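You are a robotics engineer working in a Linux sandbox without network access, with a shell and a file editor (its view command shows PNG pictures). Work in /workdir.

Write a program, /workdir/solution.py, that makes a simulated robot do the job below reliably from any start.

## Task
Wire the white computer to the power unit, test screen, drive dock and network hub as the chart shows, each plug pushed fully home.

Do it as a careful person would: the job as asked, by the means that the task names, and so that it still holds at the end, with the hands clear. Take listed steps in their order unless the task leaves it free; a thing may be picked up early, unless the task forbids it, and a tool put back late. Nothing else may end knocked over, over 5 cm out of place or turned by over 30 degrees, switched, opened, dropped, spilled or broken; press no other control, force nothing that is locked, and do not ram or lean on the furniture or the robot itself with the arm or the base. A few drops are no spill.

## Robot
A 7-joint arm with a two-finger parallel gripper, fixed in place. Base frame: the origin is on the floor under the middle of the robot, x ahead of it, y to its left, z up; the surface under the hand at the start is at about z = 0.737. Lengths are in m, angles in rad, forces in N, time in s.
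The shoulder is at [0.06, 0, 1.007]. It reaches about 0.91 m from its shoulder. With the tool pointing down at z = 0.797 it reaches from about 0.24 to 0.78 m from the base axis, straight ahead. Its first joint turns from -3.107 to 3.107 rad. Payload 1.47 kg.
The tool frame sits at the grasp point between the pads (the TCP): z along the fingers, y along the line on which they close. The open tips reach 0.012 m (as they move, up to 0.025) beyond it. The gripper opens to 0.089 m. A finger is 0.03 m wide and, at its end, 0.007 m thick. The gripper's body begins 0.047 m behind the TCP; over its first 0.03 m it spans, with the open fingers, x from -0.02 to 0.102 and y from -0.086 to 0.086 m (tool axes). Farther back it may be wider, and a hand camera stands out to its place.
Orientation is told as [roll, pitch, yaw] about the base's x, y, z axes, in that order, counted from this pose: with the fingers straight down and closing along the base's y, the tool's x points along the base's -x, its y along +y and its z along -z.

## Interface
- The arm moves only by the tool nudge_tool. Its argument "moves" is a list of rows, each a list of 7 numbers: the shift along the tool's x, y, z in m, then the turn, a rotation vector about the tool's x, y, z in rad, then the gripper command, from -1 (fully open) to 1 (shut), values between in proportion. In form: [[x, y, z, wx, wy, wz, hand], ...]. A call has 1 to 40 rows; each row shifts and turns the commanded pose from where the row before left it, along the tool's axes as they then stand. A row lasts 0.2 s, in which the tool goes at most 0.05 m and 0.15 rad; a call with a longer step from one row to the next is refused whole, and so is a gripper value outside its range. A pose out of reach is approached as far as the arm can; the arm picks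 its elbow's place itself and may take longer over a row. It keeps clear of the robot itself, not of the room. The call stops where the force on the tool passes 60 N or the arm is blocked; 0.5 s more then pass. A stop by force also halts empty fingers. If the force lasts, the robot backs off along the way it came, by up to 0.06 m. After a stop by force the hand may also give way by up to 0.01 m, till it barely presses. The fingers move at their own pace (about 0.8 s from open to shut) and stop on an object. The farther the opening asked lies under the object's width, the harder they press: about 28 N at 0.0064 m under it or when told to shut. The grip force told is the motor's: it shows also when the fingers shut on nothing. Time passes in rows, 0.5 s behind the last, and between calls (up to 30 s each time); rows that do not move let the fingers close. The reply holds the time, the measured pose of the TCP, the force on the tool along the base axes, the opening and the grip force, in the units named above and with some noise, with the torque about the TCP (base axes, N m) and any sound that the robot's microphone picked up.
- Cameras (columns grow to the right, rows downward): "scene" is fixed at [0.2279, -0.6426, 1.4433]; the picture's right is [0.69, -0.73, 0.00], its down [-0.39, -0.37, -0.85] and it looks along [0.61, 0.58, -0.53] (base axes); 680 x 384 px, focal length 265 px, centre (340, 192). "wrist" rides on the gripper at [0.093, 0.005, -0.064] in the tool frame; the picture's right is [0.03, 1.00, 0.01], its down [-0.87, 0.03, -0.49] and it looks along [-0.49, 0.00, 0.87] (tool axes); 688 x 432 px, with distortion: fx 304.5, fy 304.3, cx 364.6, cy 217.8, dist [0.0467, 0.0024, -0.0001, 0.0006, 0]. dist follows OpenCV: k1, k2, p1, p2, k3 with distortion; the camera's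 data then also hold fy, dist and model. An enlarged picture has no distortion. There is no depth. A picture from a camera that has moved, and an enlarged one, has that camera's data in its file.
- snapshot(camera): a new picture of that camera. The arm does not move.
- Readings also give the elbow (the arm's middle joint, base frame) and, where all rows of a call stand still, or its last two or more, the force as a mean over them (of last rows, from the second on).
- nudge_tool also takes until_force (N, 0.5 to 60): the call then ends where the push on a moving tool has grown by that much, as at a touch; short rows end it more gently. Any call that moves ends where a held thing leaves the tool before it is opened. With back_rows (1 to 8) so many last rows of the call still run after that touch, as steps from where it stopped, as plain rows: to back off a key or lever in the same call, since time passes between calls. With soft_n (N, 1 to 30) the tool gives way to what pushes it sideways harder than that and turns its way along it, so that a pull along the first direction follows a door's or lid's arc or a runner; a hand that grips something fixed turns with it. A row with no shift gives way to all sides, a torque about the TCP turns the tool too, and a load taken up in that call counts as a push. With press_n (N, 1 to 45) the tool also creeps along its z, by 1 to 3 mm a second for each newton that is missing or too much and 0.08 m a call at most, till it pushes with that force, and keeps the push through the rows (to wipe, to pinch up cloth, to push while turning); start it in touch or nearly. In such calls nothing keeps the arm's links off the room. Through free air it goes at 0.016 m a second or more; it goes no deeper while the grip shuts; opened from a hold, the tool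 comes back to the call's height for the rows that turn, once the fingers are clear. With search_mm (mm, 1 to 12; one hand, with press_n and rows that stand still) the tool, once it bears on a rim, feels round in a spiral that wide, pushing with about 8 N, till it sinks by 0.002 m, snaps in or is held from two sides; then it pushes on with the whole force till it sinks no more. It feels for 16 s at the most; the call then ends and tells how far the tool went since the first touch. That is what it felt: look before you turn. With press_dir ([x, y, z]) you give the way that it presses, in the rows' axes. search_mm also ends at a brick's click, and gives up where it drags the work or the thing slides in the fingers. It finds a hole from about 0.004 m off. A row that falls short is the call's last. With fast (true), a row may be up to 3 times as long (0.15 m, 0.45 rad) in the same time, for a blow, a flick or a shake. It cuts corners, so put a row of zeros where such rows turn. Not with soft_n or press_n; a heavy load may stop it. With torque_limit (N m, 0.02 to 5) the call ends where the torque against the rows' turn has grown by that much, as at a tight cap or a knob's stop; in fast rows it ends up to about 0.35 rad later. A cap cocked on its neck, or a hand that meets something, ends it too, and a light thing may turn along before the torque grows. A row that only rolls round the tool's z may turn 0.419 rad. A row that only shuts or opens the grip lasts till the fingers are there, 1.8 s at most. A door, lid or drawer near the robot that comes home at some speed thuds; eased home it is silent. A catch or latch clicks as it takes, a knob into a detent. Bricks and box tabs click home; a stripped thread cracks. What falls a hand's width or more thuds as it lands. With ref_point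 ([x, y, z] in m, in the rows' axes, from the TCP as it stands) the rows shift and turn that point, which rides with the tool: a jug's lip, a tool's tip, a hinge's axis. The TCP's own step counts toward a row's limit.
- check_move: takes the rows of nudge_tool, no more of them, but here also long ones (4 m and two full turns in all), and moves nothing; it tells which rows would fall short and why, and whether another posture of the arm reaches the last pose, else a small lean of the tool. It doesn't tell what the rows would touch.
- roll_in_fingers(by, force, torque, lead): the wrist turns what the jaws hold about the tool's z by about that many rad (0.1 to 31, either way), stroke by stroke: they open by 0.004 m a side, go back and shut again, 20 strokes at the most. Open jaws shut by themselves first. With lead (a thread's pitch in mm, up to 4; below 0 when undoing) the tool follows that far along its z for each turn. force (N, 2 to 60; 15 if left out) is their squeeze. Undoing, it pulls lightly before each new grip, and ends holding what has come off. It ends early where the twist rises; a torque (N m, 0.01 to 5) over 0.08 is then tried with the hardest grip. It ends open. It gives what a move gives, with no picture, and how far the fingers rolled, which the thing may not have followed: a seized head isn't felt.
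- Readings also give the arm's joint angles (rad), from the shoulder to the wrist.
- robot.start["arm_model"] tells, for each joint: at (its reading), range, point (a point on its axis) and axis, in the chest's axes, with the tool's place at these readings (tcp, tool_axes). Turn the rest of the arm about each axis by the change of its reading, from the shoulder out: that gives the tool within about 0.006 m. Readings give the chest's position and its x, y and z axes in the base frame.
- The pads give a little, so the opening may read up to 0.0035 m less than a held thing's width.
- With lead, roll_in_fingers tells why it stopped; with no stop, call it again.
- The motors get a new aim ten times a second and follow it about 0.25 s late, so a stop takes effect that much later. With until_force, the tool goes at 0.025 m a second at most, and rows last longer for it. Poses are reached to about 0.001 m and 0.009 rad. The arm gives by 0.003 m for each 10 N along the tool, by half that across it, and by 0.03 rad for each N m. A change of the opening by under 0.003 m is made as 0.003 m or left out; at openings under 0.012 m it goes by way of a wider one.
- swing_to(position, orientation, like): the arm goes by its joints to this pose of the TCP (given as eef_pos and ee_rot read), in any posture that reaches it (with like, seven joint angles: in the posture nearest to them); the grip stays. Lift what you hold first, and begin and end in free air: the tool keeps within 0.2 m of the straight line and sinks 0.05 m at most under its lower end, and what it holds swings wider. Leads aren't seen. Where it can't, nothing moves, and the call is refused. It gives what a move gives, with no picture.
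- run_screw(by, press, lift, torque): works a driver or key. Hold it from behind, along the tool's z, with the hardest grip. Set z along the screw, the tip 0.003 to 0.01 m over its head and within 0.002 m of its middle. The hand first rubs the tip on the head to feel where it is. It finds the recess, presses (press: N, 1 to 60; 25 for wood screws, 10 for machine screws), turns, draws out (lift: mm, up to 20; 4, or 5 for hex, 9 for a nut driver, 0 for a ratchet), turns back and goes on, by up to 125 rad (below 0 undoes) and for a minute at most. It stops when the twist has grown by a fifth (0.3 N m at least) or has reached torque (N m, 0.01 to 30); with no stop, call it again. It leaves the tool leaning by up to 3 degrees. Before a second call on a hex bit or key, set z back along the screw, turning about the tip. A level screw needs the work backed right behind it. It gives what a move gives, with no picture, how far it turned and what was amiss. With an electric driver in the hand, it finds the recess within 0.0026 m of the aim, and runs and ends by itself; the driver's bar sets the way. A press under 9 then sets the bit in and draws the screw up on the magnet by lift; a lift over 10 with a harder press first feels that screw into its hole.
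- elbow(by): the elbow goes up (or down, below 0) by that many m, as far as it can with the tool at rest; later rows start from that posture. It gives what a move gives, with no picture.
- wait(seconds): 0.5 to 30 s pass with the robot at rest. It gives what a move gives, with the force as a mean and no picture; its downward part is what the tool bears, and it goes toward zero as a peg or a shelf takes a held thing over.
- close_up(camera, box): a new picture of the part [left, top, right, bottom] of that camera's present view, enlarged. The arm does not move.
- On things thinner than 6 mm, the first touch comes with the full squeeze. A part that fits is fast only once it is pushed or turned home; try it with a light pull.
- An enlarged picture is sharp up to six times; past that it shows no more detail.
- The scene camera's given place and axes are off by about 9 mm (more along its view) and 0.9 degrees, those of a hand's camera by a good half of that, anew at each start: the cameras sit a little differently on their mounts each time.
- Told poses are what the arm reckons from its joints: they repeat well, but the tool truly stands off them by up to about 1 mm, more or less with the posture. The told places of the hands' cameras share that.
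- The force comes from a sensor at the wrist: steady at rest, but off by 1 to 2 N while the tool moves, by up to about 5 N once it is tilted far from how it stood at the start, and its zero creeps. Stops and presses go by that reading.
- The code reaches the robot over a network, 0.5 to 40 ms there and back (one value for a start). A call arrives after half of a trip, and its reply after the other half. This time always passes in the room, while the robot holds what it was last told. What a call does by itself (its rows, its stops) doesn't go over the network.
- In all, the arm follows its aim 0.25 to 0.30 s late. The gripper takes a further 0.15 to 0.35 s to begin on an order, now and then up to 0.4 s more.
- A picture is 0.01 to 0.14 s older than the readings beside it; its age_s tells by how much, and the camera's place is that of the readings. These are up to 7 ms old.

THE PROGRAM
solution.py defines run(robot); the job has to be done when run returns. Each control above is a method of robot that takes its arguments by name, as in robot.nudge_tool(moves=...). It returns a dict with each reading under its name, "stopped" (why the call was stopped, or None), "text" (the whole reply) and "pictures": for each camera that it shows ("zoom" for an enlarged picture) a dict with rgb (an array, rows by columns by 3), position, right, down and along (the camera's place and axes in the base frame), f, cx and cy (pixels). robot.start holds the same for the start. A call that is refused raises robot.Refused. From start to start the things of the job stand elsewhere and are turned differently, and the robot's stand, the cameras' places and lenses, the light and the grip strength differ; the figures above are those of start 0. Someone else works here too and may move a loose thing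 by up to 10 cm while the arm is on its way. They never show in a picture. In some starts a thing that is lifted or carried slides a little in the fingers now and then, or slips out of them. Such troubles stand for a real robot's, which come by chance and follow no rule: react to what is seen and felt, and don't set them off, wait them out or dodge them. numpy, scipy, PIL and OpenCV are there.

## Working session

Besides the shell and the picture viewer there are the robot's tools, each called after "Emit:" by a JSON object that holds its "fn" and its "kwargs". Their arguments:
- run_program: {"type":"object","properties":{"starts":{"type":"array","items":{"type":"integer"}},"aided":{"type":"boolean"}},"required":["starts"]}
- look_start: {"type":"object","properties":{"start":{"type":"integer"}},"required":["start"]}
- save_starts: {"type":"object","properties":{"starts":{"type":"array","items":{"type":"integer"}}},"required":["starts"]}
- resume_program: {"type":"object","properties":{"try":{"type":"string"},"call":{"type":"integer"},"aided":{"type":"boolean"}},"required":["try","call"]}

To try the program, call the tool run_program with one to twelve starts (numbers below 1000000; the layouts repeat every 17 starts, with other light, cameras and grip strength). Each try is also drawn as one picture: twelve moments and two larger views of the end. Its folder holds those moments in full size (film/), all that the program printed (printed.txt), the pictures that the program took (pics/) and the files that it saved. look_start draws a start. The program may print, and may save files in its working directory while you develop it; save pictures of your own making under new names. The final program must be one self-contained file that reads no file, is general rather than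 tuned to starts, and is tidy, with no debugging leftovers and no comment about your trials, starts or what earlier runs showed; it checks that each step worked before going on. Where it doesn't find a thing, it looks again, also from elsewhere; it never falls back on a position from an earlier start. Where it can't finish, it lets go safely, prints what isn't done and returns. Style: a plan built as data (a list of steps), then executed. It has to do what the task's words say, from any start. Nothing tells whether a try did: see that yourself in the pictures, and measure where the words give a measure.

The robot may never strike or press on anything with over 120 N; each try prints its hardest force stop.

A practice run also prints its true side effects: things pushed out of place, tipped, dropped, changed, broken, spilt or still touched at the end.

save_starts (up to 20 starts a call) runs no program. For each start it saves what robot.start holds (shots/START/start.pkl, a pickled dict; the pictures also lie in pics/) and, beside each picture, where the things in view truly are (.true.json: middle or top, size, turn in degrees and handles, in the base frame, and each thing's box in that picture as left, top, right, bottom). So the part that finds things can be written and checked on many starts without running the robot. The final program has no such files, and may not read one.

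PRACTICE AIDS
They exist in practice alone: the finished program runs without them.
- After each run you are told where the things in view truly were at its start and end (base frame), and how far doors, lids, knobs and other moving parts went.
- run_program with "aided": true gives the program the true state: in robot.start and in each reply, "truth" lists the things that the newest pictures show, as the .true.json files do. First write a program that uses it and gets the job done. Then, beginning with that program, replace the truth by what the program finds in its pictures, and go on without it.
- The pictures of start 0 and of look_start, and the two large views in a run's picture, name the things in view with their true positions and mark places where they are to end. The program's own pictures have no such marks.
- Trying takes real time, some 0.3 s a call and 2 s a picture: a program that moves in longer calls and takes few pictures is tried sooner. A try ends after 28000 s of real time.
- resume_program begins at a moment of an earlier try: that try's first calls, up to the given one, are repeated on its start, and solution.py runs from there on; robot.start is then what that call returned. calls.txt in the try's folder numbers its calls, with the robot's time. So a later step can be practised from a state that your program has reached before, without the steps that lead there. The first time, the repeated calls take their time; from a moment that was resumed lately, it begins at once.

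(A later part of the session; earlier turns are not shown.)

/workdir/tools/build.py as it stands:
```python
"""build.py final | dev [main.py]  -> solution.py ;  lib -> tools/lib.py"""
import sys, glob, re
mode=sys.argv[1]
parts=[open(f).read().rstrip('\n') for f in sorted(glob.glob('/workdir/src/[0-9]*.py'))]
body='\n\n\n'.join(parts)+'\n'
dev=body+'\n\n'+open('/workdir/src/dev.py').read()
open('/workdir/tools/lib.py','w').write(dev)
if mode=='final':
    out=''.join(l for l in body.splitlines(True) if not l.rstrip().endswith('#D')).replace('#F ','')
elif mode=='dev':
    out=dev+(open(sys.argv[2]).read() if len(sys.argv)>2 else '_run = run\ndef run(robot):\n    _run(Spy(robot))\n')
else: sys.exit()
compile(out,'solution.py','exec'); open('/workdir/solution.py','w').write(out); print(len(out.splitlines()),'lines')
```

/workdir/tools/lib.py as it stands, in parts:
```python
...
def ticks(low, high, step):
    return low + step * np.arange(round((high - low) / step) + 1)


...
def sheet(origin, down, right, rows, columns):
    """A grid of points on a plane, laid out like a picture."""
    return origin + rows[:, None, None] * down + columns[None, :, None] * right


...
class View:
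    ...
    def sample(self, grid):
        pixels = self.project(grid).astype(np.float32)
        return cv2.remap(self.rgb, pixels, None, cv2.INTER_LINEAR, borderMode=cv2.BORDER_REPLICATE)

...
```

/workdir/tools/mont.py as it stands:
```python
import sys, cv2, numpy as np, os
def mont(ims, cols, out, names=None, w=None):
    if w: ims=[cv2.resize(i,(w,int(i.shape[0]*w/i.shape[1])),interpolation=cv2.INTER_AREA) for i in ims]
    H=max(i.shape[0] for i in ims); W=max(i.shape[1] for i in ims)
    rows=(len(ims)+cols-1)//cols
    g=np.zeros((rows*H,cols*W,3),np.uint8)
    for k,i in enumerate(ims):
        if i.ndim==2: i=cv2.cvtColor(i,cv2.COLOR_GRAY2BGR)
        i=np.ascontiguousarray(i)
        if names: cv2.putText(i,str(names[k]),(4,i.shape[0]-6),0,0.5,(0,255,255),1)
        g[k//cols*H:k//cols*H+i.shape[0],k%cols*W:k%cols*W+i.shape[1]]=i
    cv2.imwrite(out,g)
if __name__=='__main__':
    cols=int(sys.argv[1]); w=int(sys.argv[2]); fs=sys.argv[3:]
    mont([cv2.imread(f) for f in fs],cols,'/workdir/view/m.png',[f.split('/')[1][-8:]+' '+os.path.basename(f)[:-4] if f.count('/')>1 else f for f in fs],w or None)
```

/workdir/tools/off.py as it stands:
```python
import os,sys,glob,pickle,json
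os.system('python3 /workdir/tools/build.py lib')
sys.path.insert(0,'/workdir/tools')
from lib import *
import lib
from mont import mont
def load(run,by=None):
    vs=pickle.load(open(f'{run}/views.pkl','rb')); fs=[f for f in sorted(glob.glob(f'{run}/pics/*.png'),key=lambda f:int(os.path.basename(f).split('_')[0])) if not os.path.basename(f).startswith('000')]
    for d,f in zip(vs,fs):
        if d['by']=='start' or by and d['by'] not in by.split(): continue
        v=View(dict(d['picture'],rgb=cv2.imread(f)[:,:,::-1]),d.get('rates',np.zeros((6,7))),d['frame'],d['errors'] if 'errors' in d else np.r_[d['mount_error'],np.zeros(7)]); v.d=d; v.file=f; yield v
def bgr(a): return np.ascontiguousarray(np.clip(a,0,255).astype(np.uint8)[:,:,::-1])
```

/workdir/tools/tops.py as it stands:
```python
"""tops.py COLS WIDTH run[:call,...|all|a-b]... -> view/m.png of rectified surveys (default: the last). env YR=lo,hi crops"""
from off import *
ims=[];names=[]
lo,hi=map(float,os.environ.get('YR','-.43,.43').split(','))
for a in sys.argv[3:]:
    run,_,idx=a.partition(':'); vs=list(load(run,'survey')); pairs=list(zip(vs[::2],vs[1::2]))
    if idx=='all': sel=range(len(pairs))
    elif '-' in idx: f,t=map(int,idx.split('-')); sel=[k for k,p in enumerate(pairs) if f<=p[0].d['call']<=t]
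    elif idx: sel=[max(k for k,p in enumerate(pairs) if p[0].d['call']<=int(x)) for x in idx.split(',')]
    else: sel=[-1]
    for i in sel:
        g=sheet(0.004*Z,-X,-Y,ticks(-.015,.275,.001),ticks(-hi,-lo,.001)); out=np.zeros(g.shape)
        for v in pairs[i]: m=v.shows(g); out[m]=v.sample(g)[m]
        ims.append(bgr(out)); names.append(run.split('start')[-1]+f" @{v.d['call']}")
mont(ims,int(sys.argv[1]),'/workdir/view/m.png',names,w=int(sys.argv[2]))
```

```bash
cd /workdir && cat src/60_wire.py src/70_plan.py src/dev.py
```

```text
Loose = namedtuple("Loose", "pose socket tops")  # a plug on the bench, where it goes, and the views around it


class Wirer:
    """Takes up the leads and plugs them in."""

    def __init__(self, bench, hand):
        self.bench, self.hand, self.arm = bench, hand, bench.arm
        self.chance = np.random.default_rng(0)
        self.failures = Counter()  # for each lead, since the last thing that went well
        self.attempts = Counter()  # for each lead, since a plug of it last went in
        self.rescues = Counter()  # for each lead, how often it was taken in hand to keep it from falling

    def survey(self, y):
        self.hand.rise(y)
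        return TopView(*[self.arm.look(np.array([-0.13, side, 0.0]), 0.62) for side in (-0.2, 0.2)])

    def pair_up(self, lead, top):
        """The lead's loose plugs, each with the socket on its own side; the outer socket comes first."""
        bench = self.bench
        free = bench.waiting(lead)
        found = top.plugs(lead, [bench.sockets[name] for name in bench.chart[lead] if name not in free])[:len(free)]
        log('loose', [(round(float(s), 2), p[[0, 1, 3]].round(3)) for p, s in found])  #D
        pairs = []
        for (plug, _), (other, score) in zip(found, found[::-1]):
            leftward = plug[1] - other[1] if other is not plug and score > 0.8 else np.sin(plug[3])
            name = free[0] if leftward > 0 else free[-1]
            side = 0.8 if name == bench.chart[lead][0] else -0.8
            pairs.append((np.r_[plug[:3], wrap(plug[3] - side) + side, plug[4:]], name))
        return sorted(pairs, key=lambda pair: -abs(SOCKETS[pair[1]][1]))

    def two_views(self, place, heading, distance):
        """Pictures of a place from above, taken that far ahead and behind along a heading."""
        aside = distance * level(heading)
        middle = np.array([min(place[0], -0.02 - abs(aside[0])), place[1].clip(-0.3, 0.27), 0.235])
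        views = []
        for eye in (middle + aside, middle - aside):
            self.hand.hover(eye, place)
            views.append(self.arm.look(place, 0.15))
        return views

    def inspect(self, lead, plug, top):
        """Looks at a loose plug from its sides, and also from its ends unless it lies flat.

        Gives its pose, or None, and the top views around it.
        """
        views = self.two_views(plug[:3], plug[3] + np.pi / 2, 0.07)
        best = fit_loose(views, lead, plug, top.view.place)
        if best is not None and lead != BLACK and abs(best[2] - plug[2]) + 0.01 * abs(best[5]) > 0.001:
            best = fit_roll(views + self.two_views(best[:3], best[3], 0.09), lead, best)
        tops = [TopView(view) for view in views]
        for each in (top, *tops) if best is not None else ():
            each.hide_tip(lead, best)
        return best, tops

    def threaded(self, lead, plug, top):
        """Whether the cord runs under a lead that is wired further along and would be looped round it."""
        line = np.r_[[plug.pose[:3]], top.cord(lead, cord_end(plug.pose), self.bench.anchor(lead))]
        way = np.linspace(plug.pose[:3], self.bench.sockets[plug.socket] * Y - 0.06 * X, 25)
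        return any(top.crosses(other, line) or all(close.crosses(other, line) for close in plug.tops)
                   for other in LEADS[:2] if lead in LEADS[2:] and self.bench.is_wired(other) and top.crosses(other, way))

    def wired_cords(self, lead, top, whole=False):
        """Where the cords of the other leads hang from their sockets, or where all of those cords lie."""
        cords = top.others(lead, among=[other for other in LEADS if self.bench.anchor(other) is not None])
        return ndimage.binary_dilation(cords & (whole or top.grid[..., 0] > -0.11), iterations=2)

    def endangered(self, lead, top):
        """A loose lead that rides on this one's cord and has been carried to the bench's edge, or None."""
        anchor = self.bench.anchor(lead)
        for other in LEADS if anchor is not None or self.attempts[lead] else ():
            if (other != lead and self.bench.anchor(other) is None and self.rescues[other] < 4 and top.at_brink(other)
                    and top.crosses(other, top.cord(lead, top.thickest(lead) if anchor is None else anchor))):
                log('*endangered', other.name[:3])  #D
                self.rescues[other] += 1
                return other
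        return None

    def regard(self, lead, hold):
        """Looks how the plug sits in the fingers."""
        arm = self.arm
        if arm.grip_width() < lead.width - 0.002:
            raise Setback("the plug slipped out of the fingers")
        plug = hold.plug(arm.pose())
        seen, share = fit_plug([arm.look(plug[:3], 0.1)], lead, plug, [0.004, 0.0005, 1e-4, 0.005, 0.005, 0.005])
        log('regard', (about_z(-plug[3]) @ (seen - plug)[:3] * 1000).round(1), (seen - plug)[3:], share, versus(lead, seen))  #D
        if share < 0.3:
            raise Setback("the plug sits askew in the fingers")
        return Hold(arm.pose(), seen)

    def gap(self, name):
        """Looks how far the plug stands out of a socket; infinite if no plug is seen in it."""
        plug = np.r_[self.bench.sockets[name] + SEAT, 0, 0, 0]
        seen, share = fit_plug([self.arm.look(plug[:3], 0.1)], SOCKETS[name][0], plug,
                               [0.005, 0.001, 1e-4, 0.05, 0.005, 0.005], seated=True)
        log('gap', name, ((seen - plug)[:3] * 1000).round(1), seen[3], share, versus(SOCKETS[name][0], plug))  #D
        return plug[0] - seen[0] if share > 0.5 else np.inf

    def insert(self, lead, hold, carry, name):
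        """Carries the held plug to its socket and pushes it in; tells whether it went in.

        A plug that meets the rim is tried at places around; one that jams in the mouth is shifted or rolled a little.
        """
        seat = self.bench.sockets[name] + SEAT
        front = seat - (lead.tip[0] + 0.012) * X
        ready = hold.pose(front)
        self.hand.carry([*carry, np.r_[ready[:2], CARRY_HEIGHT - 0.015, ready[3:]], ready])
        options = {"rim": [0 * Z, -Z, Z, -Y, Y, -2 * Z, 2 * Z],
                   "mouth": [(0.0, 0.0), (0.001, 0.0), (0.0, 0.12), (0.0, -0.12), (-0.001, 0.0)]}
        while all(options.values()):
            hold, (rise, roll) = self.regard(lead, hold), options["mouth"][0]
            home = hold.pose(seat + 0.0015 * options["rim"][0] + rise * Z, roll)
            outcome = self.hand.push(home, lead.tip[0] + 0.002, lead.tip[0])
            if outcome != "snap": log('*' + outcome, round(self.arm.grip_width() * 1000, 1))  #D
            if outcome == "snap" or (outcome == "stuck" and self.gap(name) < lead.tip[0] - 0.003):
                self.hand.let_go()
                return True
            self.arm.move(hold.pose(front, roll), ready, step=0.005, rest=2)
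            if outcome == "stuck":
                break
            options["mouth" if rise or roll else outcome].pop(0)
        return False

    def lay_out(self, lead, plug, hold, top):
        """Lays the held plug down in the open, near where it was taken up, if the arm can."""
        hand = self.hand
        back = [np.r_[pose[:2], CARRY_HEIGHT, pose[3:]] for pose in hand.way_back]
        for place in open_places(lead, plug.pose, top, self.bench.sockets[plug.socket], self.bench.anchor(lead))[:30:3]:
            down = hold.pose(np.r_[place[:2], lead.height / 2 + 0.002], heading=plug.pose[3])
            above = np.r_[down[:2], CARRY_HEIGHT, down[3:]]
            if hand.has_room([above, shifted(down, 0.003 * Z)], 0.035) and self.arm.can_move(*back, above, down):
                hand.carry([*back, above])
                self.arm.move(down, step=0.01, until_force=5)
                hand.let_go()
                log('*laid out', (place - plug.pose[:3])[:2].round(2))  #D
                return

    def confirm(self, name):
        """Notes and tells whether a socket has its plug fully home, pressing on it if it stands out."""
        gap = self.gap(name)
        for least in (0.0005, 0.0011):
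            if least < gap < 0.012:
                self.hand.press_home(self.bench.sockets[name], gap)
                gap = self.gap(name)
        if gap < 0.0016:
            if name not in self.bench.plugged: log('SEATED', name, '[', round(gap * 1000, 1))  #D
            self.bench.plugged.add(name)
        else:
            log('*LOST', name, gap)  #D
            self.bench.plugged.discard(name)
        return name in self.bench.plugged

    def plug_in(self, lead, plug, top):
        """Takes a plug and plugs it in, if the hand can get at it."""
        hand, arm = self.hand, self.arm
        seat = self.bench.sockets[plug.socket] + SEAT
        for grasp, opening in grasps(lead, plug.pose, plug.tops):
            route = hand.route(grasp, opening, Hold(grasp, plug.pose).pose(seat))
            if route:
                break
        else:
            log('*no grasp')  #D
            return False
        if opening < lead.width + 0.0055 or grasp[5]: log('*high', round(grasp[5], 2) or '')  #D
        approach, carry = route
        hand.reach([*approach, shifted(grasp, 0.04 * Z)], opening)
        seen, share = fit_plug([arm.look(plug.pose[:3], 0.1)], lead, plug.pose,
                               [0.003, 0.002, 1e-4, 0.05, 0.005, 0.005])
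        log('hover', (seen - plug.pose).round(4), share)  #D
        if share < 0.35 or np.linalg.norm((seen - plug.pose)[:3]) > 0.003:
            raise Setback("the plug is no longer where it was")
        width = hand.close_on(grasp + (seen - plug.pose) * [1, 1, 0, 1, 0, 0])
        hold = Hold(arm.pose(), seen)
        if abs(width - lead.height) < min(0.001, abs(width - lead.width)):
            hand.let_go()
            return self.turn_over(lead, plug)
        squarely = -0.001 < width - lead.width < lead.corner / 2
        if not (squarely and self.insert(lead, self.regard(lead, hold), carry, plug.socket)):
            log('*width', width)  #D
            self.lay_out(lead, plug, hold, top)
            raise Setback("the plug did not go in" if squarely else "the plug sat askew in the fingers")
        if not self.confirm(plug.socket):
            raise Setback("the plug is not home")
        return True

    def slide(self, lead, plug, top, by_side):
        """Slides a plug into the open, by its side or by its top, and turns it towards the units, if the hand can."""
        hand, pose = self.hand, plug.pose
        if pose[2] > 0.016:
            return False
        shifts = open_places(lead, pose, top, self.bench.sockets[plug.socket], self.bench.anchor(lead)) - pose[:3]
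        turn = pose[3].clip(-1.3, 1.3) - pose[3]
        wired = self.wired_cords(lead, top, whole=covered(lead, pose, plug.tops))
        if by_side:
            starts = list(rakes(lead, pose, plug.tops))
        else:
            starts = [(start, None) for start in presses(lead, pose, plug.tops) if hand.has_room([start], 0.0)]
            first = self.chance.integers(min(4 * self.attempts[lead], len(starts) // 2) + 1)
            starts = starts[first:first + 30]
        strokes = []
        for start, way in starts:
            for rank, shift in enumerate(shifts[::3]):
                stop = np.r_[pose[:3] + shift + about_z(turn) @ (start - pose)[:3], start[3] + turn, start[4:]]
                track = np.linspace(finger_ends(start), finger_ends(stop), 25)
                if ((way is None or shift @ way > 0.85 * np.linalg.norm(shift))
                        and not top.shows(wired, track[6:]).any() and not top.shows(wired, track.mean(1)).any()):
                    strokes.append((rank if by_side else 0, start, stop))
                    break
        for _, start, stop in sorted(strokes, key=lambda stroke: stroke[0]):
            if hand.come_over(start, stop, RAKE_OPENING if by_side else 0.0):
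                log('*rake' if by_side else '*slide', lead.name[:3], pose[[0, 1, 3]].round(2), (stop - start)[:2].round(2), start[3:5].round(2))  #D
                (hand.rake if by_side else hand.rub)(start, stop)
                return True
        return False

    def turn_over(self, lead, plug):
        """Takes a plug that stands on its side by its top and tips it over, if the hand can get at it."""
        hand, arm = self.hand, self.arm
        heading, opening = wrap(2 * plug.pose[3]) / 2, lead.height + 0.01
        grasp = pinch_pose(np.r_[plug.pose[:2], lead.width - 0.008] - 0.012 * level(heading), heading, 0.25)
        approach = [np.r_[min(grasp[0], -0.1), grasp[1], 0.14, grasp[3:]], shifted(grasp, 0.04 * Z)]
        for way in (-1, 1) if self.attempts[lead] % 2 else (1, -1):
            aside = way * level(heading - np.pi / 2)
            foot = np.r_[plug.pose[:2], 0.0] + lead.height / 2 * aside
            arc = [np.r_[foot + Rotation.from_rotvec(roll * level(heading)).apply(grasp[:3] - foot) + rise * Z,
                         grasp[3:5], roll] for roll, rise in np.linspace([0.0, 0.003], [0.95 * way, 0.009], 5)]
            away = shifted(arc[-1], 0.02 * aside)
            if hand.has_room([*approach, grasp, *arc, away], opening) and arm.can_move(*approach, grasp, *arc, away):
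                log('*turn over', way)  #D
                hand.reach(approach, opening)
                hand.close_on(grasp)
                hand.carry(arc)
                arm.grip(opening)
                arm.move(away, step=0.005, until_force=6)
                hand.let_go()
                return True
        return False

    def draw_out(self, lead, plugs, top, aloft=False):
        """Pulls a lead along by its cord, away from the first of the plugs or from one that is out of sight.

        A cord that hangs from its socket over the bench's edge is swung to the side instead.
        Drawn aloft, the plug comes off a cord beneath it on which it is hooked.
        """
        hand, anchor = self.hand, self.bench.anchor(lead)
        ends = [cord_end(plug) for plug in plugs] + ([] if anchor is None else [anchor])
        line = top.cord(lead, *ends[:2]) if plugs else top.cord(lead, ends[0] if ends else top.thickest(lead))[::-1]
        others, wired = top.others(lead), self.wired_cords(lead, top)
        hanging = anchor is not None and line[:, 0].min() < BENCH_FRONT + (0.015 if plugs else 0.06)
        indices = range(self.chance.integers(2, 5), len(line) - 2)
        for index, lean in itertools.product(indices[:6] if aloft else indices, (0.7, 0.3)):
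            heading = np.arctan2(*(line[index + 1] - line[index - 1])[1::-1])
            pinch = pinch_pose(np.r_[line[index, :2], 0.0008], wrap(2 * heading) / 2, lean)
            if hanging:
                side = np.sign(self.bench.sockets[self.bench.waiting(lead)[0]][1] - anchor[1])
                aside = np.clip(1.2 * np.linalg.norm(line[index] - anchor) - 0.1, 0.07, 0.15)
                goal, turn, lift = np.array([-0.14, anchor[1] + aside * side]), -1.3 * side - heading, 0.03
            else:
                front = -0.2 if anchor is not None else line[index, 0] - line[:, 0].min() + BENCH_FRONT + 0.06
                pull, lift = (0.025 * level(heading) - 0.06 * X, 0.085) if aloft else (0.07 * level(heading), 0.015)
                goal, turn = (line[index] + pull)[:2].clip([min(front, -0.1), -0.3], [-0.1, 0.3]), 0.0
            stop = pinch_pose(np.r_[goal, 0.002], pinch[3] + turn, lean)
            approach = [np.r_[min(pinch[0], -0.1), pinch[1], 0.14, pinch[3:]], shifted(pinch, 0.05 * Z)]
            drag = [shifted(pinch, lift * (Z + 0.15 * level(heading))), shifted(stop, lift * Z), stop]
            sweep = finger_sweep(pinch, 0.0, CORD_OPENING)
            track = np.linspace(sweep, sweep + np.r_[goal - line[index, :2], 0], 9)
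            if (top.shows(top.masks[lead], line[index - 1:index + 2]).mean() > 0.5
                    and line[index, 0] > BENCH_FRONT + 0.015 and np.linalg.norm(goal - line[index, :2]) > 0.025
                    and not top.shows(others, sweep).any()
                    and not top.shows(wired, track[-1] if aloft else track).any()
                    and hand.has_room([*approach, pinch, *np.linspace(*drag[:2], 8)], CORD_OPENING + 0.006)
                    and self.arm.can_move(*approach, pinch, *drag)):
                log('*swing' if hanging else '*aloft' if aloft else '*drag', lead.name[:3], index, line[index, :2].round(2), (goal - line[index, :2]).round(2))  #D
                hand.reach(approach, CORD_OPENING)
                if hand.close_on(pinch) > CORD_WIDTH + 0.001:
                    raise Setback("the fingers caught more than the cord")
                if not self.arm.move(*drag, step=0.02, until_force=14 if aloft else 6):
                    self.arm.move(np.r_[self.arm.aim[:2], stop[2] + 0.01, self.arm.aim[3:]], step=0.02, until_force=6)
                hand.let_go()
                return True
        return False

    def rearrange(self, lead, awkward, buried, top, attempts):
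        """Applies the first remedy that the hand can carry out; their order varies once the usual one has failed."""
        turns = [partial(self.turn_over, lead, plug) for plug in awkward if abs(plug.pose[5]) > 1.0]
        moves = [*(partial(self.slide, lead, plug, top, by_side) for by_side in (True, False) for plug in awkward),
                 partial(self.draw_out, lead, [plug.pose for plug in buried + awkward], top),
                 *(partial(self.draw_out, lead, [plug.pose], top, aloft=True) for plug in buried)]
        if attempts > 1:
            self.chance.shuffle(turns)
            self.chance.shuffle(moves)
        moves += [partial(self.slide, lead, plug, top, False) for plug in buried]
        if attempts > 5:
            self.chance.shuffle(moves)
        return any(remedy() for remedy in (turns + moves if attempts % 3 < 2 else moves + turns))

    def advance(self, lead):
        """Plugs in one end of a lead, or moves a lead so that this can be done; failures vary the way."""
        bench, failures, attempts = self.bench, self.failures[lead], self.attempts[lead]
        side = np.sign(sum(SOCKETS[name][1] for name in bench.chart[lead]))
        top = self.survey(side * (0.1, 0.2, -0.05)[failures % 3])
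        lead = self.endangered(lead, top) or lead  # one plug in its socket keeps a lead from falling
        pairs = self.pair_up(lead, top)
        awkward, buried, unseen = [], [], 2 - len(pairs)
        for guess, name in pairs:
            pose, tops = self.inspect(lead, guess, top)
            if pose is None:
                log('*no plug')  #D
                unseen += 1
                continue
            if np.linalg.norm(pose[:3] - bench.sockets[name] - SEAT) < 0.01 and self.confirm(name):
                return True
            plug = Loose(pose, name, tops)
            if covered(lead, pose, tops) or self.threaded(lead, plug, top):
                log('*covered' if covered(lead, pose, tops) else '*threaded')  #D
                buried.append(plug)
            elif failures % 3 < 2 and abs(pose[5]) < 0.5 and self.plug_in(lead, plug, top):
                return True
            else:
                if abs(pose[5]) > 0.5: log('*roll', pose[5])  #D
                awkward.append(plug)
                if abs(pose[3]) > 2.2 and attempts < 2:  # work on the other end would push it over the edge
                    break
        overhanging = unseen > 0 and bench.anchor(lead) is None and top.at_brink(lead)
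        return overhanging and self.draw_out(lead, [], top) or self.rearrange(lead, awkward, buried, top, attempts)

    def work_on(self, lead):
        waiting = self.bench.waiting(lead)
        self.bench.checked = advanced = False
        try:
            advanced = self.advance(lead)
        finally:
            self.failures[lead] = 0 if advanced else self.failures[lead] + 1
            self.attempts[lead] = self.attempts[lead] + 1 if waiting == self.bench.waiting(lead) else 0
        if not advanced:
            raise Setback("the lead cannot be got at")

    def check_plugs(self):
        """Looks at every plug from above, since later work may have tugged at it."""
        self.hand.rise()
        for name in [name for name in SOCKETS if name in self.bench.plugged]:
            seat = self.bench.sockets[name] + SEAT
            self.hand.hover(np.array([-0.03, seat[1], 0.18]), seat)
            self.confirm(name)
        self.bench.checked = True
Step = namedtuple("Step", "title action done tries vital")


def make_plan(bench, hand):
    wirer = Wirer(bench, hand)
    preparation = [
        Step("locate the sockets", bench.locate, lambda: bench.located, 3, True),
        Step("read the chart", bench.read_chart, lambda: bench.chart, 2, True),
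    ]
    wiring = [Step(f"plug in the {lead.name}", partial(wirer.work_on, lead), partial(bench.is_wired, lead), 10, False)
              for lead in LEADS]
    check = [Step("check that every plug is home", wirer.check_plugs, lambda: bench.checked, 2, False)]
    return preparation + 3 * (wiring + check)  # the later rounds only make up for what is missing


def execute(step, hand):
    """Works at a step until it is seen to be done or its tries are used up."""
    for _ in range(step.tries):
        if step.done():
            break
        try:
            step.action()
        except (Setback, hand.arm.robot.Refused) as setback:
            log('SETBACK', step.title[12:], setback); hand.set_down(); continue  #D
            print(f"{step.title}: {setback}")
            hand.set_down()
    return step.done()


def run(robot):
    bench = Bench(Arm(robot))
    hand = Hand(bench)
    plan = make_plan(bench, hand)
    for step in plan:
        if not execute(step, hand) and step.vital:
            break
    if bench.located:
        hand.rise()
        Wirer(bench, hand).survey(0.0)  #D
    missing = dict.fromkeys(step.title for step in plan if not step.done())
    print("Not done: " + "; ".join(missing) if missing else "All eight plugs are home.")
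# ---- development aids
import pickle, time, sys
np.set_printoptions(precision=4, suppress=True, linewidth=220)
LAST = {}
LOGF = [None]
DEV = dict(call=0, arm=None, truth=None, views=[], t=0)
def log(*a):
    a = [round(float(x), 4) if isinstance(x, (float, np.floating)) else x for x in a]
    if LOGF[0] is not False: print(f"[{DEV['call']} {DEV['t']}]", *a, file=LOGF[0] or sys.stdout, flush=True)
class Spy:
    def __init__(s, robot):
        s._r = robot; s.start = robot.start; s.Refused = robot.Refused
        LOGF[0] = open('log.txt', 'w')
    def __getattr__(s, name):
        def call(**k):
            DEV['call'] += 1
            try: r = getattr(s._r, name)(**k)
            except s.Refused as e:
                log('   REFUSED', name, str(e)[:200]); raise
            DEV['t'] = r.get('time_s', DEV['t'])
            if r.get('truth') and name in ('snapshot', 'close_up'): DEV['truth'] = r['truth']
            if name == 'check_move' and 'would fall short' in r: log('   short', str(r['would fall short'])[:160])
            return r
        return call
def _caller():
    f = sys._getframe(2)
    while f.f_code.co_name in ('two_views', '<listcomp>'): f = f.f_back
    return f.f_code.co_name
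_move, _look, _init = Arm.move, Arm.look, Arm.__init__
def _dmove(s, *p, **k):
    ok = _move(s, *p, **k); r = s.reading
    log('   mv', sys._getframe(1).f_code.co_name, s.pose().round(4), 'err', ((s.pose() - (p[-1] if p else s.aim))[:3] * 1000).round(1), 'F', s.force().round(1), 'w', r['grip_width'], 'q', np.round(r['joint angles'], 1), '' if ok else 'STOP ' + str(r['stopped'])[:70 + 300 * ('passed' in str(r['stopped']))], r.get('heard') or '')
    return ok
def _dlook(s, *a):
    v = _look(s, *a)
    DEV['views'].append(dict(call=DEV['call'], by=_caller(), tag=DEV.get('tag'), frame=s.frame, errors=s.errors, rates=v.told[2], pose=s.pose(), aim=s.aim, opening=s.opening, width=s.grip_width(), truth=DEV['truth'], args=a, mount=s.mount,
                             plugged=set(DEV['bench'].plugged) if 'bench' in DEV else set(), sockets=dict(DEV['bench'].sockets) if 'bench' in DEV else None,
                             picture={k: x for k, x in v.picture.items() if k != 'rgb'}))
    pickle.dump(DEV['views'], open('views.pkl', 'wb'))
    return v
_binit = Bench.__init__
def _dbinit(s, *a):
    _binit(s, *a); DEV['bench'] = s
Arm.move, Arm.look, Bench.__init__ = _dmove, _dlook, _dbinit
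def true_plugs(truth, frame, lead):
    """[(body centre, heading, tilt)] in the bench frame"""
    col = lead.name.split()[0]; out = []; B = about_z(-frame[3])
    for t in truth or []:
        if t['name'] == col + ' plug':
            c = B @ (np.array(t['centre']) - frame[:3]); h = np.radians(t['yaw'] + 90) - frame[3]
            out.append((c, wrap(h), t.get('tilt', 0)))
    return out
def versus(lead, plug, truth=None, frame=None):
    """truth minus estimate, in the plug's heading frame (mm), heading (deg), tilt"""
    c = true_plugs(truth or DEV['truth'], DEV['bench'].arm.frame if frame is None else frame, lead)
    if not c: return ''
    p, h, t = min(c, key=lambda x: np.linalg.norm(x[0] - plug[:3]))
    d = about_z(-plug[3]) @ (p - plug[:3]) - (lead.tip[0] - RELIEF_LENGTH) / 2 * X
    return f'TRUE{(d * 1000).round(1)} {np.degrees(wrap(2 * (h - plug[3])) / 2):.0f} {t}'
```

```bash
cd /workdir && cat src/50_hand.py src/55_motion.py
```

```text
def hand_surface(opening):
    """Points on boxes around the fingers, knuckles, gripper body, camera and wrist, in tool axes."""
    half = opening / 2
    boxes = (((-0.015, half, -0.005), (0.015, half + 0.008, 0.025)),
             ((-0.015, half, -0.030), (0.015, half + 0.022, -0.005)),
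             ((-0.020, 0.0, -0.080), (0.020, half + 0.047, -0.030)),
             ((-0.038, 0.0, -0.190), (0.038, 0.065, -0.075)),
             ((0.020, 0.0, -0.110), (0.115, 0.05, -0.047)),
             ((-0.120, 0.0, -0.300), (0.120, 0.09, -0.200)))
    points = np.concatenate([list(itertools.product(*np.linspace(low, high, 4).T)) for low, high in boxes])
    return np.r_[points, points * [1, -1, 1]]


def finger_sweep(pose, width, opening, ceiling=0.009):
    """Points below a height that the fingertips pass through as they close on a thing of that width."""
    sides = ticks(width / 2 + 0.002, opening / 2 + 0.008, 0.001)
    points = np.array(list(itertools.product(around(0.016, 0.002), np.r_[sides, -sides], ticks(0.001, 0.025, 0.002))))
    points = pose[:3] + points @ hand_axes(pose).T
    return points[points[:, 2] < ceiling]


def finger_ends(pose):
    """Points on the lowest part of the shut fingers' ends."""
    points = sheet(FINGER_CORNER * Z, X, Y, around(0.016, 0.002), around(0.01, 0.002)).reshape(-1, 3)
    points = pose[:3] + points @ hand_axes(pose).T
    return points[points[:, 2] < points[:, 2].min() + 0.006]


def ways(start, stop):
    """Ways between two hand poses; a wide turn is best made with the hand near upright, to spare the wrist."""
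    between = [start + share * (stop - start) for share in (0.15, 0.85)]
    upright = [np.r_[pose[:4], min(pose[4], 0.35), 0.0] for pose in between]
    return [[stop]] if abs(stop[3] - start[3]) < 0.7 else [[*upright, stop], [stop]]


def pinch_pose(corner, heading, lean, roll=0.0):
    """The hand pose that puts the middle of the fingers' lowest edge at a place."""
    pose = np.r_[corner, heading, lean, roll]
    return shifted(pose, -hand_axes(pose) @ FINGER_CORNER)


def covered(lead, plug, tops):
    """Whether another lead is seen across a plug's top."""
    along, across, up = plug_axes(plug).T
    face = sheet(plug[:3] + lead.height / 2 * up, along, across,
                 around(PLUG_LENGTH / 2 - 0.002, 0.001), around(lead.width / 2 - 0.003, 0.001))
    return abs(plug[5]) < 1.0 and any((top.shows(top.masks[other], face) > 0.5).sum() > 12
                                      for top in tops for other in LEADS if other != lead)


def grasps(lead, plug, tops):
    """The hand poses and openings that take a plug by its sides, short of its front, best first.

    The fingers reach down to the bench where it is bare, and otherwise stay above the cords on it.
    """
    along, _, up = plug_axes(plug).T
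    roll = plug[5] if abs(plug[5]) > 0.1 else 0.0
    leads, plugs = ([top.others(lead, least) for top in tops] for least in (THIN, THICK))
    for layers, floor, spares in ((leads, 0.001, (0.012, 0.006)), (plugs, CORD_WIDTH + 0.0005, (0.005,))):
        for lean, spare in itertools.product((0.8, 0.95, 0.65, 1.05, 0.45, 0.25), spares[bool(roll):] or spares):
            opening = lead.width + spare
            middle = plug[:3] + along * min(PLUG_LENGTH / 2 - 0.0035 - 0.03 * np.cos(lean - plug[4]), -0.002)
            lowest = max(floor, 0.001 + abs(roll) * (opening / 2 + 0.007))
            pose = pinch_pose(middle - up * min(lead.height / 2 - 0.001, middle[2] - lowest), plug[3], lean, roll)
            if not (filled(tops, layers, finger_sweep(pose, lead.width, opening)).any()
                    or filled(tops, plugs, finger_sweep(pose, lead.width, opening, YELLOW.height)).any()):
                yield pose, opening


class Hold:
    """How a plug sits in the fingers."""

    def __init__(self, pose, plug):
        self.offset = hand_axes(pose).T @ (plug[:3] - pose[:3]) * [1, 0.4, 1]  # the fingers centre it
        self.lean = pose[4] - plug[4]  # of the hand, when the plug is level

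    def plug(self, pose):
        return np.r_[pose[:3] + hand_axes(pose) @ self.offset, pose[3], pose[4] - self.lean, pose[5]]

    def pose(self, place, roll=0.0, heading=0.0):
        """The hand pose that holds the plug level with its middle at a place."""
        pose = np.r_[place, heading, self.lean, roll]
        return shifted(pose, -hand_axes(pose) @ self.offset)


def rakes(lead, plug, tops):
    """Hand poses in which the fingers stand beside a plug, each with the way in which they can push it."""
    plugs = [top.others(lead, THICK) for top in tops]
    for bearing in wrap(plug[3] + np.array([-np.pi, np.pi]) / 2):
        way = level(bearing)
        for lean in (0.3, 0.7, 1.0) if way[0] < 0 else (0.03,):
            pose = pinch_pose(np.r_[plug[:2], CORD_WIDTH + 0.001], wrap(2 * bearing) / 2, lean)
            points = finger_sweep(pose, 0.0, RAKE_OPENING, plug[2] + lead.height / 2)
            back = -way * (((points - plug[:3]) @ way).max() + lead.width / 2 + 0.0015)
            if not filled(tops, plugs, points + back).any():
                yield shifted(pose, back), way


def presses(lead, plug, tops):
    """Hand poses in which the shut fingers' ends come down on a plug and on nothing else, best first."""
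    summit = plug[:3] + abs(plug_axes(plug)[2, 1:]) @ [lead.width / 2, lead.height / 2] * Z
    leads, plugs = ([top.others(lead, least) for top in tops] for least in (THIN, THICK))
    found = []
    for along, heading, (lean, ahead) in itertools.product(
            around(0.018, 0.006), around(1.5, 0.25), ((0.03, 0.015), (0.03, 0.026), (0.7, 0.0))):
        pose = pinch_pose(summit + along * level(plug[3]) - ahead * level(heading), heading, lean)
        points = finger_ends(pose)
        over = (abs((points - plug[:3]) @ about_z(plug[3]))[:, :2] < [PLUG_LENGTH / 2, lead.width / 2]).all(1)
        crossed = filled(tops, leads, points)
        if (over.sum() >= 20 and not (crossed & over).any() and not filled(tops, plugs, points[~over]).any()
                and not filled(tops, leads, np.linspace(points + 0.004 * Z, points + 0.03 * Z, 7)).any()):
            found.append((crossed.sum() - over.sum() + 20 * abs(heading) + 50 * lean, pose))
    return [pose for _, pose in sorted(found, key=lambda entry: entry[0])]


def open_places(lead, plug, top, goal, anchor):
    """Places to which a plug can be slid, best first: clear of other leads and on the way to its socket."""
    places = (plug[:3] + sheet(np.zeros(3), X, Y, around(0.12, 0.01), around(0.12, 0.01))).reshape(-1, 3)
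    distance = np.linalg.norm(places - plug[:3], axis=1)
    allowed = (distance > 0.025) & (places[:, 0] > BENCH_FRONT + 0.06) & (places[:, 0] < -0.1)
    allowed &= abs(places[:, 1]) < 0.33
    if anchor is not None:
        allowed &= np.linalg.norm(places - anchor, axis=1) < lead.cord - 0.01
    score = -0.1 * distance - 0.05 * abs(places[:, 1] - goal[1]) - 0.05 * abs(places[:, 0] + 0.15)
    for least in (THIN, THICK):
        room = ndimage.distance_transform_edt(~top.others(lead, least)) * top.CELL
        passage = top.shows(room, np.linspace(plug[:3], places, 13)[1:])
        score += passage[-1].clip(0, 0.035) / 2 - 0.15 * distance * (passage < 0.012).mean(0)
    return places[allowed][np.argsort(-score[allowed])]
SEAT = -PLUG_LENGTH / 2 * X  # a plug's middle from its socket, when it is home
CARRY_HEIGHT = 0.085
SEATING_PUSH, HARDEST_PUSH = 9.0, 52.0  # the first comes on top of what it takes to slide a plug in


class Hand:
    """The guarded motions that the work is made of."""

    def __init__(self, bench):
        self.bench = bench
        self.arm = bench.arm
        self.way_back = []  # poses that lead to where the held thing was taken up

    def has_room(self, poses, opening):
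        """Whether the hand keeps clear of the bench, the units and the plugs in them at these poses."""
        boxes = list(KEEP_OUT)
        for name in self.bench.plugged:
            lead, socket = SOCKETS[name][0], self.bench.sockets[name]
            half = np.array([0.0, lead.width, lead.height]) / 2
            boxes.append((socket - half - (PLUG_LENGTH + RELIEF_LENGTH) * X, socket + half))
        low, high = np.moveaxis(boxes, 1, 0)
        surface = hand_surface(opening)
        points = np.concatenate([pose[:3] + surface @ hand_axes(pose).T for pose in poses])[:, None]
        return np.maximum(low - points, points - high).max(-1).min() > 0.0025

    def rise(self, y=0.0):
        """Takes the empty hand up to where it sees the whole bench; a cord that holds it back is shed first."""
        arm = self.arm
        start = arm.aim
        for limit, opening in ((8, 0.045), (8, 0.07), (15, FULL_OPENING), (40, FULL_OPENING)):
            if start[2] < 0.15:
                arm.move(np.r_[start[:2], 0.15, start[3:]], step=0.03, until_force=limit)
            if start[2] >= 0.15 or not arm.reading["stopped"]:
                break
            arm.move(start)
            arm.grip(opening)
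        arm.opening = max(arm.opening, 0.03)
        if arm.aim[2] < 0.2:
            arm.move(np.r_[-0.17, arm.aim[1].clip(-0.25, 0.15), 0.26, arm.aim[3], 0.3, 0.0])
        pose = np.array([-0.2, y, 0.45, 0.0, 0.38, 0.0])
        right = arm.camera(pose)[1][:, 0]
        pose[3] = -np.arctan2(right[0], -right[1])
        arm.move(pose)
        arm.swing(pose)

    def hover(self, eye, point):
        """Brings the camera to a place above the bench, facing a point."""
        pose = np.r_[eye, 0.0, np.clip(0.5 + (point[0] - eye[0]) / eye[2], 0.2, 0.6), 0.0]
        self.arm.move(shifted(pose, eye - self.arm.camera(pose)[0]), rest=2)

    def route(self, grasp, opening, goal):
        """Ways to a grasp and on from it to a goal that the arm can follow, or None."""
        above = np.r_[grasp[:2], 0.11, grasp[3:]]
        freed = shifted(grasp, -0.015 * X if grasp[2] > 0.045 else 0.01 * Z)  # a raised plug may stick in a socket
        lifted = np.r_[freed[:2], CARRY_HEIGHT, freed[3:]]
        inward = np.r_[max(lifted[0], -0.15), lifted[1:]]  # turning near the edge would swing the cord over it
        over = np.r_[min(goal[0], -0.075), goal[1], lifted[2], goal[3:]]
        if not self.has_room([above, grasp, lifted, goal], opening):
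            return None
        for approach, carry in itertools.product(ways(self.arm.aim, above), ways(inward, over)):
            if (self.has_room(carry, opening)
                    and self.arm.can_move(*approach, grasp, lifted, inward, *carry, shifted(goal, 0.023 * X))):
                return approach, [freed, lifted, inward, *carry]
        return None

    def reach(self, approach, opening):
        self.arm.opening = opening
        if not self.arm.move(*approach, rest=2):
            raise Setback("the arm did not get to the lead")

    def close_on(self, grasp):
        """Lowers the open fingers to a pose and shuts them; gives the width of what they hold."""
        arm = self.arm
        arm.aim = arm.pose()
        if not arm.move(grasp, step=0.005, until_force=6, rest=1):
            if arm.aim[2] > grasp[2] + 0.004:
                raise Setback("the fingers met something on their way down")
            arm.move(shifted(arm.aim, 0.0005 * Z))
        self.way_back = [grasp]
        arm.grip(0.0)
        if arm.grip_width() < 0.0015:
            raise Setback("the fingers closed on nothing")
        return arm.grip_width()

    def carry(self, poses):
        for pose in poses:
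            if not self.arm.move(pose, step=0.02, until_force=12, rest=2 * (pose is poses[-1])):
                raise Setback("the lead was caught or lost on the way")
            self.way_back.insert(0, pose)

    def let_go(self):
        arm = self.arm
        self.way_back = []
        start = arm.aim
        for opening in (max(arm.grip_width() + 0.01, 0.026), 0.045):
            arm.grip(opening)
            if arm.move(shifted(start, 0.025 * (Z - hand_axes(start)[:, 2])), step=0.01, until_force=6, rest=1):
                return

    def set_down(self):
        """Lays what the hand holds back where it was taken up."""
        arm = self.arm
        if self.way_back:
            if arm.grip_width() > 0.002:
                arm.move(*self.way_back[:-1], shifted(self.way_back[-1], 0.002 * Z), step=0.02, until_force=15)
            self.let_go()

    def push(self, home, travel, tip=None):
        """Pushes from some way short of a hand pose up to it, giving way sideways.

        Tells how it ended: with a snap or stuck; or, with a tip of that length, on the socket's rim or in its mouth.
        """
        arm = self.arm
        arm.aim = arm.pose()
        arm.move(shifted(home, -travel * X), step=0.004, rest=2)
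        idle, start = arm.force(), arm.pose()
        change, drift, outcome = np.r_[0.004 * X, 0, 0, 0], np.zeros(3), "stuck"
        shorts, peak, enough = [np.inf, np.inf], 0.0 if tip else 20.0, HARDEST_PUSH
        for _ in range(40):
            moved = arm.move(arm.aim + change, step=0.0025, rest=2)
            pose, force = arm.pose(), arm.force() - idle
            log('push', ((pose - home)[:3] * 1000).round(1), force.round(1), (pose - home)[3:].round(3), arm.reading.get("heard"))  #D
            short, peak = home[0] - pose[0], max(peak, -force[0])
            if "snap" in arm.reading["text"]:
                outcome = "snap"
            elif tip and -force[0] > 14 and short > max(0.0052, shorts[-2] - 0.0005):
                outcome = "rim" if short > tip - 0.0018 else "mouth"
            if outcome == "snap" or short < 0:
                enough = min(enough, peak + SEATING_PUSH)
            strained = -force[0] > enough or np.hypot(*force[1:]) > 15
            if outcome in ("rim", "mouth") or strained or not moved or short < -0.0025:
                break
            shorts.append(short)
            give = 0.0003 * force * (Y + Z) * (short > 0.001)
            drift += 0.3 * give
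            change = np.r_[0.002 * X + give + drift, 0.5 * (start - pose)[3:]]
        arm.move(np.r_[pose[:3] + 0.001 * X, home[3:]], step=0.005, rest=2)
        return outcome

    def press_home(self, socket, gap):
        """Pushes a plug in its socket by the shoulders, with a finger on either side of the cord."""
        arm = self.arm
        home = pinch_pose(socket + 2 * SEAT, 0.0, 0.8)
        home = shifted(home, 2 * FINGER_CORNER[0] * hand_axes(home)[:, 0])
        behind = shifted(home, -(gap + 0.003) * X)
        self.reach([shifted(behind, 0.05 * Z)], 0.025)
        if arm.move(behind, step=0.005, until_force=4):
            arm.grip(RELIEF_WIDTH + 0.0005)
            self.push(home, gap + 0.003)
        self.let_go()
        log('*pressed', gap)  #D

    def come_over(self, start, stop, opening):
        """Brings the fingers above the start of a stroke along the bench, if the arm can make that stroke."""
        approach = [np.r_[min(start[0], -0.1), start[1], 0.15, start[3:]], shifted(start, 0.06 * Z)]
        possible = (self.has_room([*approach, *np.linspace(start, stop, 8)], opening)
                    and self.arm.can_move(*approach, shifted(start, -0.005 * Z), stop))
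        if possible:
            self.reach(approach, opening)
        return possible

    def rake(self, start, stop):
        """Lowers the fingers beside something and pushes it along."""
        arm = self.arm
        if not arm.move(start, step=0.005, until_force=5) and arm.aim[2] > start[2] + 0.003:
            raise Setback("the fingers met something beside the plug")
        idle = arm.force()
        for _ in range(4):  # a brief jolt is no reason to give up
            if arm.move(stop, step=0.003, until_force=5, rest=1) or np.linalg.norm(arm.force() - idle) > 2.5:
                break
        arm.move(shifted(arm.aim, 0.02 * Z), step=0.01)

    def rub(self, start, stop):
        """Sets the shut fingers' ends on something and moves them along, pressing lightly."""
        arm = self.arm
        idle = arm.force()
        lowest = shifted(start, (0.001 - finger_ends(start)[:, 2].min()) * Z)
        if arm.move(shifted(start, 0.004 * Z), step=0.01, until_force=4):
            arm.move(lowest, step=0.0015, until_force=3)
        if not lowest[2] + 0.004 < arm.aim[2] < start[2] + 0.007:
            raise Setback("the fingers did not come down on the plug")
        touch, sink = arm.aim, 0.001
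        for share in np.linspace(0, 1, int(np.linalg.norm((stop - start)[:3]) / 0.012) + 2):
            moved = arm.move(shifted(touch + share * (stop - start), -sink * Z), step=0.0015, until_force=8, rest=2)
            force = arm.force() - idle
            log('rub', force.round(1), sink)  #D
            if not moved or np.hypot(*force[:2]) > 2.5 + force[2] / 2:
                log('*rub caught')  #D
                arm.move(shifted(touch, 0.002 * Z), step=0.005, until_force=5)  # back out of what holds the fingers
                break
            sink += 0.0004 * (4 - force[2])
            if sink > 0.0045:  # they have slipped off
                break
        arm.move(shifted(arm.aim, 0.02 * Z), step=0.01)
```

```bash
cd /workdir && python3 tools/summ.py runs/041_start6803 | cut -c1-1500; tools/py tools/tops.py 2 600 runs/041_start6803:20-215
```

```text
041_start6803: @61 no grasp; @63 rake bla [-.19 .19 2.56] [.01 .05] [.99 .03]; @86 !!black the fingers closed on nothing; ok; ok; @177 !!white the lead cannot be got at; @181 !!white the lead cannot be got at; @186 !!white the lead cannot be got at; @190 !!white the lead cannot be got at; @194 !!white the lead cannot be got at; @198 !!white the lead cannot be got at; @202 !!white the lead cannot be got at; @207 !!white the lead cannot be got at; @211 !!white the lead cannot be got at; @215 !!white the lead cannot be got at; @223 no grasp; @225 slide blu [-.03 -.26 -1.64] [-.08 .05] [. .7]; ok; @284 !!blue the lead cannot be got at; @289 !!blue the lead cannot be got at; @294 !!blue the lead cannot be got at; @298 !!blue the lead cannot be got at; @303 !!blue the lead cannot be got at; @308 !!blue the lead cannot be got at; @312 !!blue the lead cannot be got at; @317 !!blue the lead cannot be got at; ok; @363 !!yellow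 the lead cannot be got at; @367 !!yellow the lead cannot be got at; @375 no plug; @375 !!yellow the lead cannot be got at; @382 !!yellow the lead cannot be got at; @386 !!yellow the lead cannot be got at; @394 no plug; @394 !!yellow the lead cannot be got at; @401 !!yellow the lead cannot be got at; @405 !!yellow the lead cannot be got at; @409 !!yellow the lead cannot be got at; @426 !!white the lead cannot be got at; @430 !!white the lead cannot be got at; @434 !!white the lead cannot be got at; @438 !!white the lead cannot be got at; @442 !!white the lead cann
```

View /workdir/view/m.png

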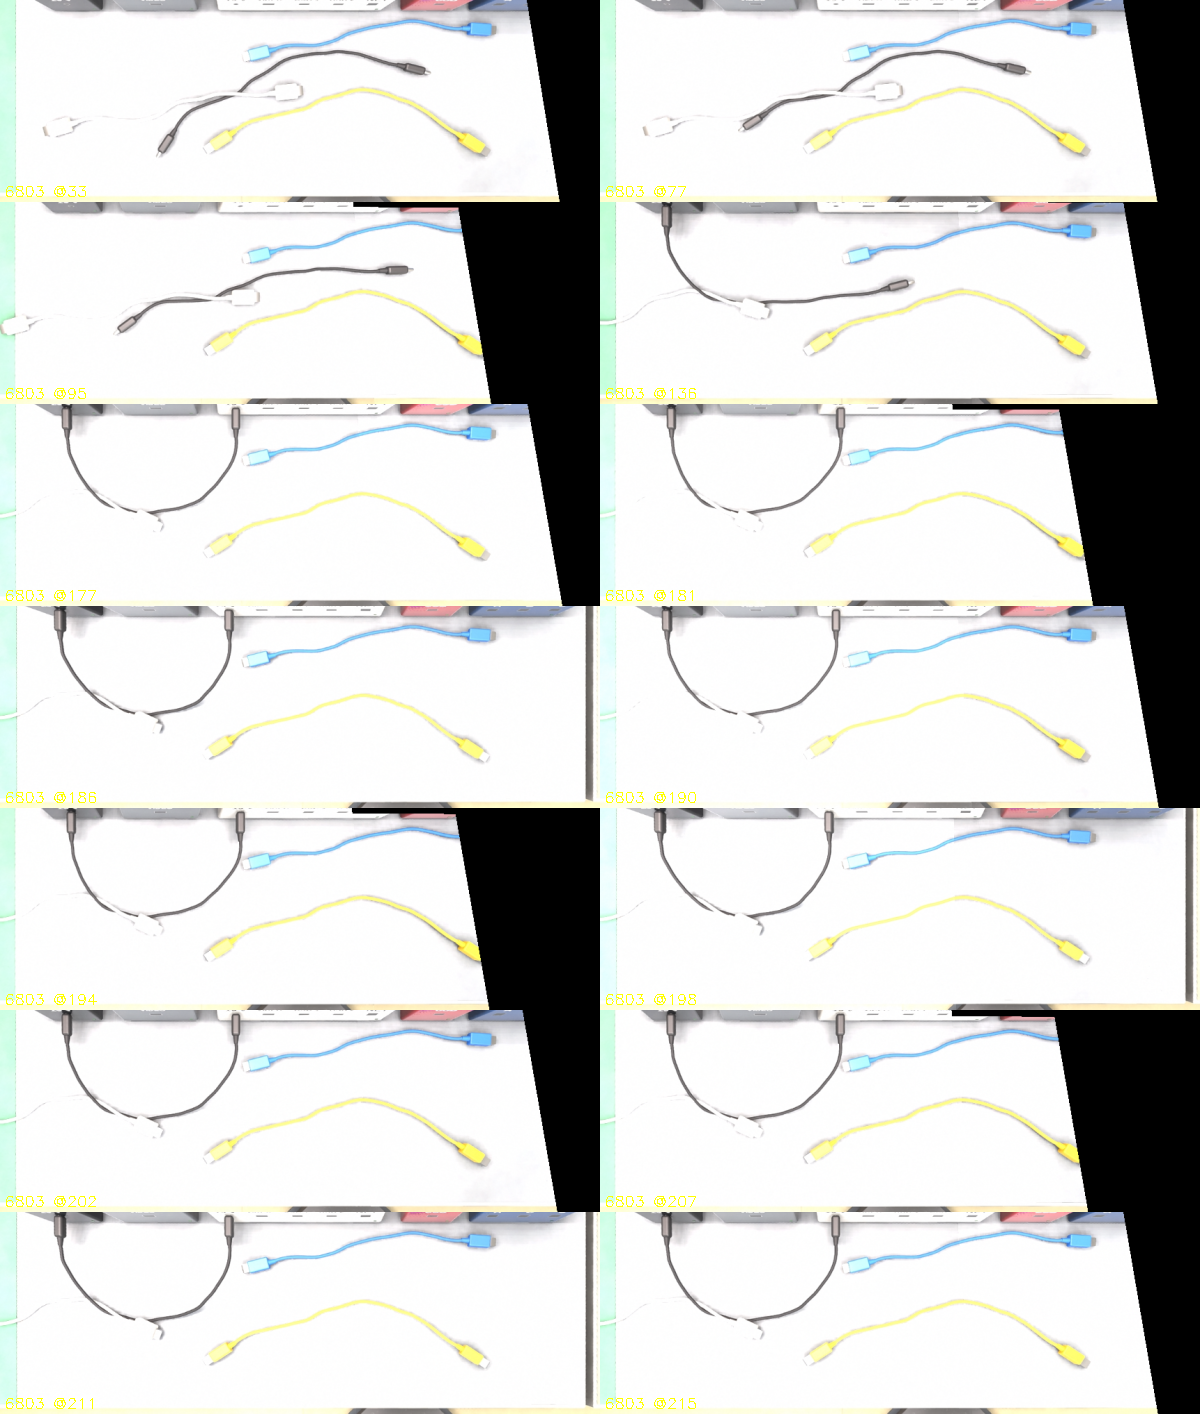

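```bash
cd /workdir && cat tools/tops.py tools/off.py; ls runs/041_start6803/pics | head -40 | tr '\n' ' '; tools/py - <<'E'
import glob, numpy as np
from off import *
for r in sorted(glob.glob('runs/04[01]_*')+glob.glob('runs/035_*')):
    try:
        v = load(r,'survey')[0]
    except Exception as e:
        continue
    v = v if hasattr(v,'rgb') else v[0] if isinstance(v,tuple) else v
    try:
        g = sheet(0*Z, X, Y, ticks(-0.24,-0.03,0.002), ticks(0,0.3,0.002))
        print(r[-4:], np.median(v.sample(g).reshape(-1,3),axis=0), end='; ')
    except Exception as e: print(type(v), e); break
E
```

```text
"""tops.py COLS WIDTH run[:call,...|all|a-b]... -> view/m.png of rectified surveys (default: the last). env YR=lo,hi crops"""
from off import *
ims=[];names=[]
lo,hi=map(float,os.environ.get('YR','-.43,.43').split(','))
for a in sys.argv[3:]:
    run,_,idx=a.partition(':'); vs=list(load(run,'survey')); pairs=list(zip(vs[::2],vs[1::2]))
    if idx=='all': sel=range(len(pairs))
    elif '-' in idx: f,t=map(int,idx.split('-')); sel=[k for k,p in enumerate(pairs) if f<=p[0].d['call']<=t]
    elif idx: sel=[max(k for k,p in enumerate(pairs) if p[0].d['call']<=int(x)) for x in idx.split(',')]
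    else: sel=[-1]
    for i in sel:
        g=sheet(0.004*Z,-X,-Y,ticks(-.015,.275,.001),ticks(-hi,-lo,.001)); out=np.zeros(g.shape)
        for v in pairs[i]: m=v.shows(g); out[m]=v.sample(g)[m]
        ims.append(bgr(out)); names.append(run.split('start')[-1]+f" @{v.d['call']}")
mont(ims,int(sys.argv[1]),'/workdir/view/m.png',names,w=int(sys.argv[2]))
import os,sys,glob,pickle,json
os.system('python3 /workdir/tools/build.py lib')
sys.path.insert(0,'/workdir/tools')
from lib import *
import lib
from mont import mont
def load(run,by=None):
    vs=pickle.load(open(f'{run}/views.pkl','rb')); fs=[f for f in sorted(glob.glob(f'{run}/pics/*.png'),key=lambda f:int(os.path.basename(f).split('_')[0])) if not os.path.basename(f).startswith('000')]
    for d,f in zip(vs,fs):
        if d['by']=='start' or by and d['by'] not in by.split(): continue
        v=View(dict(d['picture'],rgb=cv2.imread(f)[:,:,::-1]),d.get('rates',np.zeros((6,7))),d['frame'],d['errors'] if 'errors' in d else np.r_[d['mount_error'],np.zeros(7)]); v.d=d; v.file=f; yield v
def bgr(a): return np.ascontiguousarray(np.clip(a,0,255).astype(np.uint8)[:,:,::-1])
000_scene.json 000_scene.png 000_wrist.json 000_wrist.png 005_wrist.json 005_wrist.png 009_wrist.json 009_wrist.png 010_zoom.json 010_zoom.png 012_zoom.json 012_zoom.png 015_zoom.json 015_zoom.png 017_zoom.json 017_zoom.png 019_zoom.json 019_zoom.png 022_zoom.json 022_zoom.png 024_zoom.json 024_zoom.png 026_zoom.json 026_zoom.png 029_zoom.json 029_zoom.png 038_zoom.json 038_zoom.png 039_zoom.json 039_zoom.png 042_zoom.json 042_zoom.png 044_zoom.json 044_zoom.png 087_zoom.json 087_zoom.png 089_zoom.json 089_zoom.png 091_zoom.json 091_zoom.png 
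```

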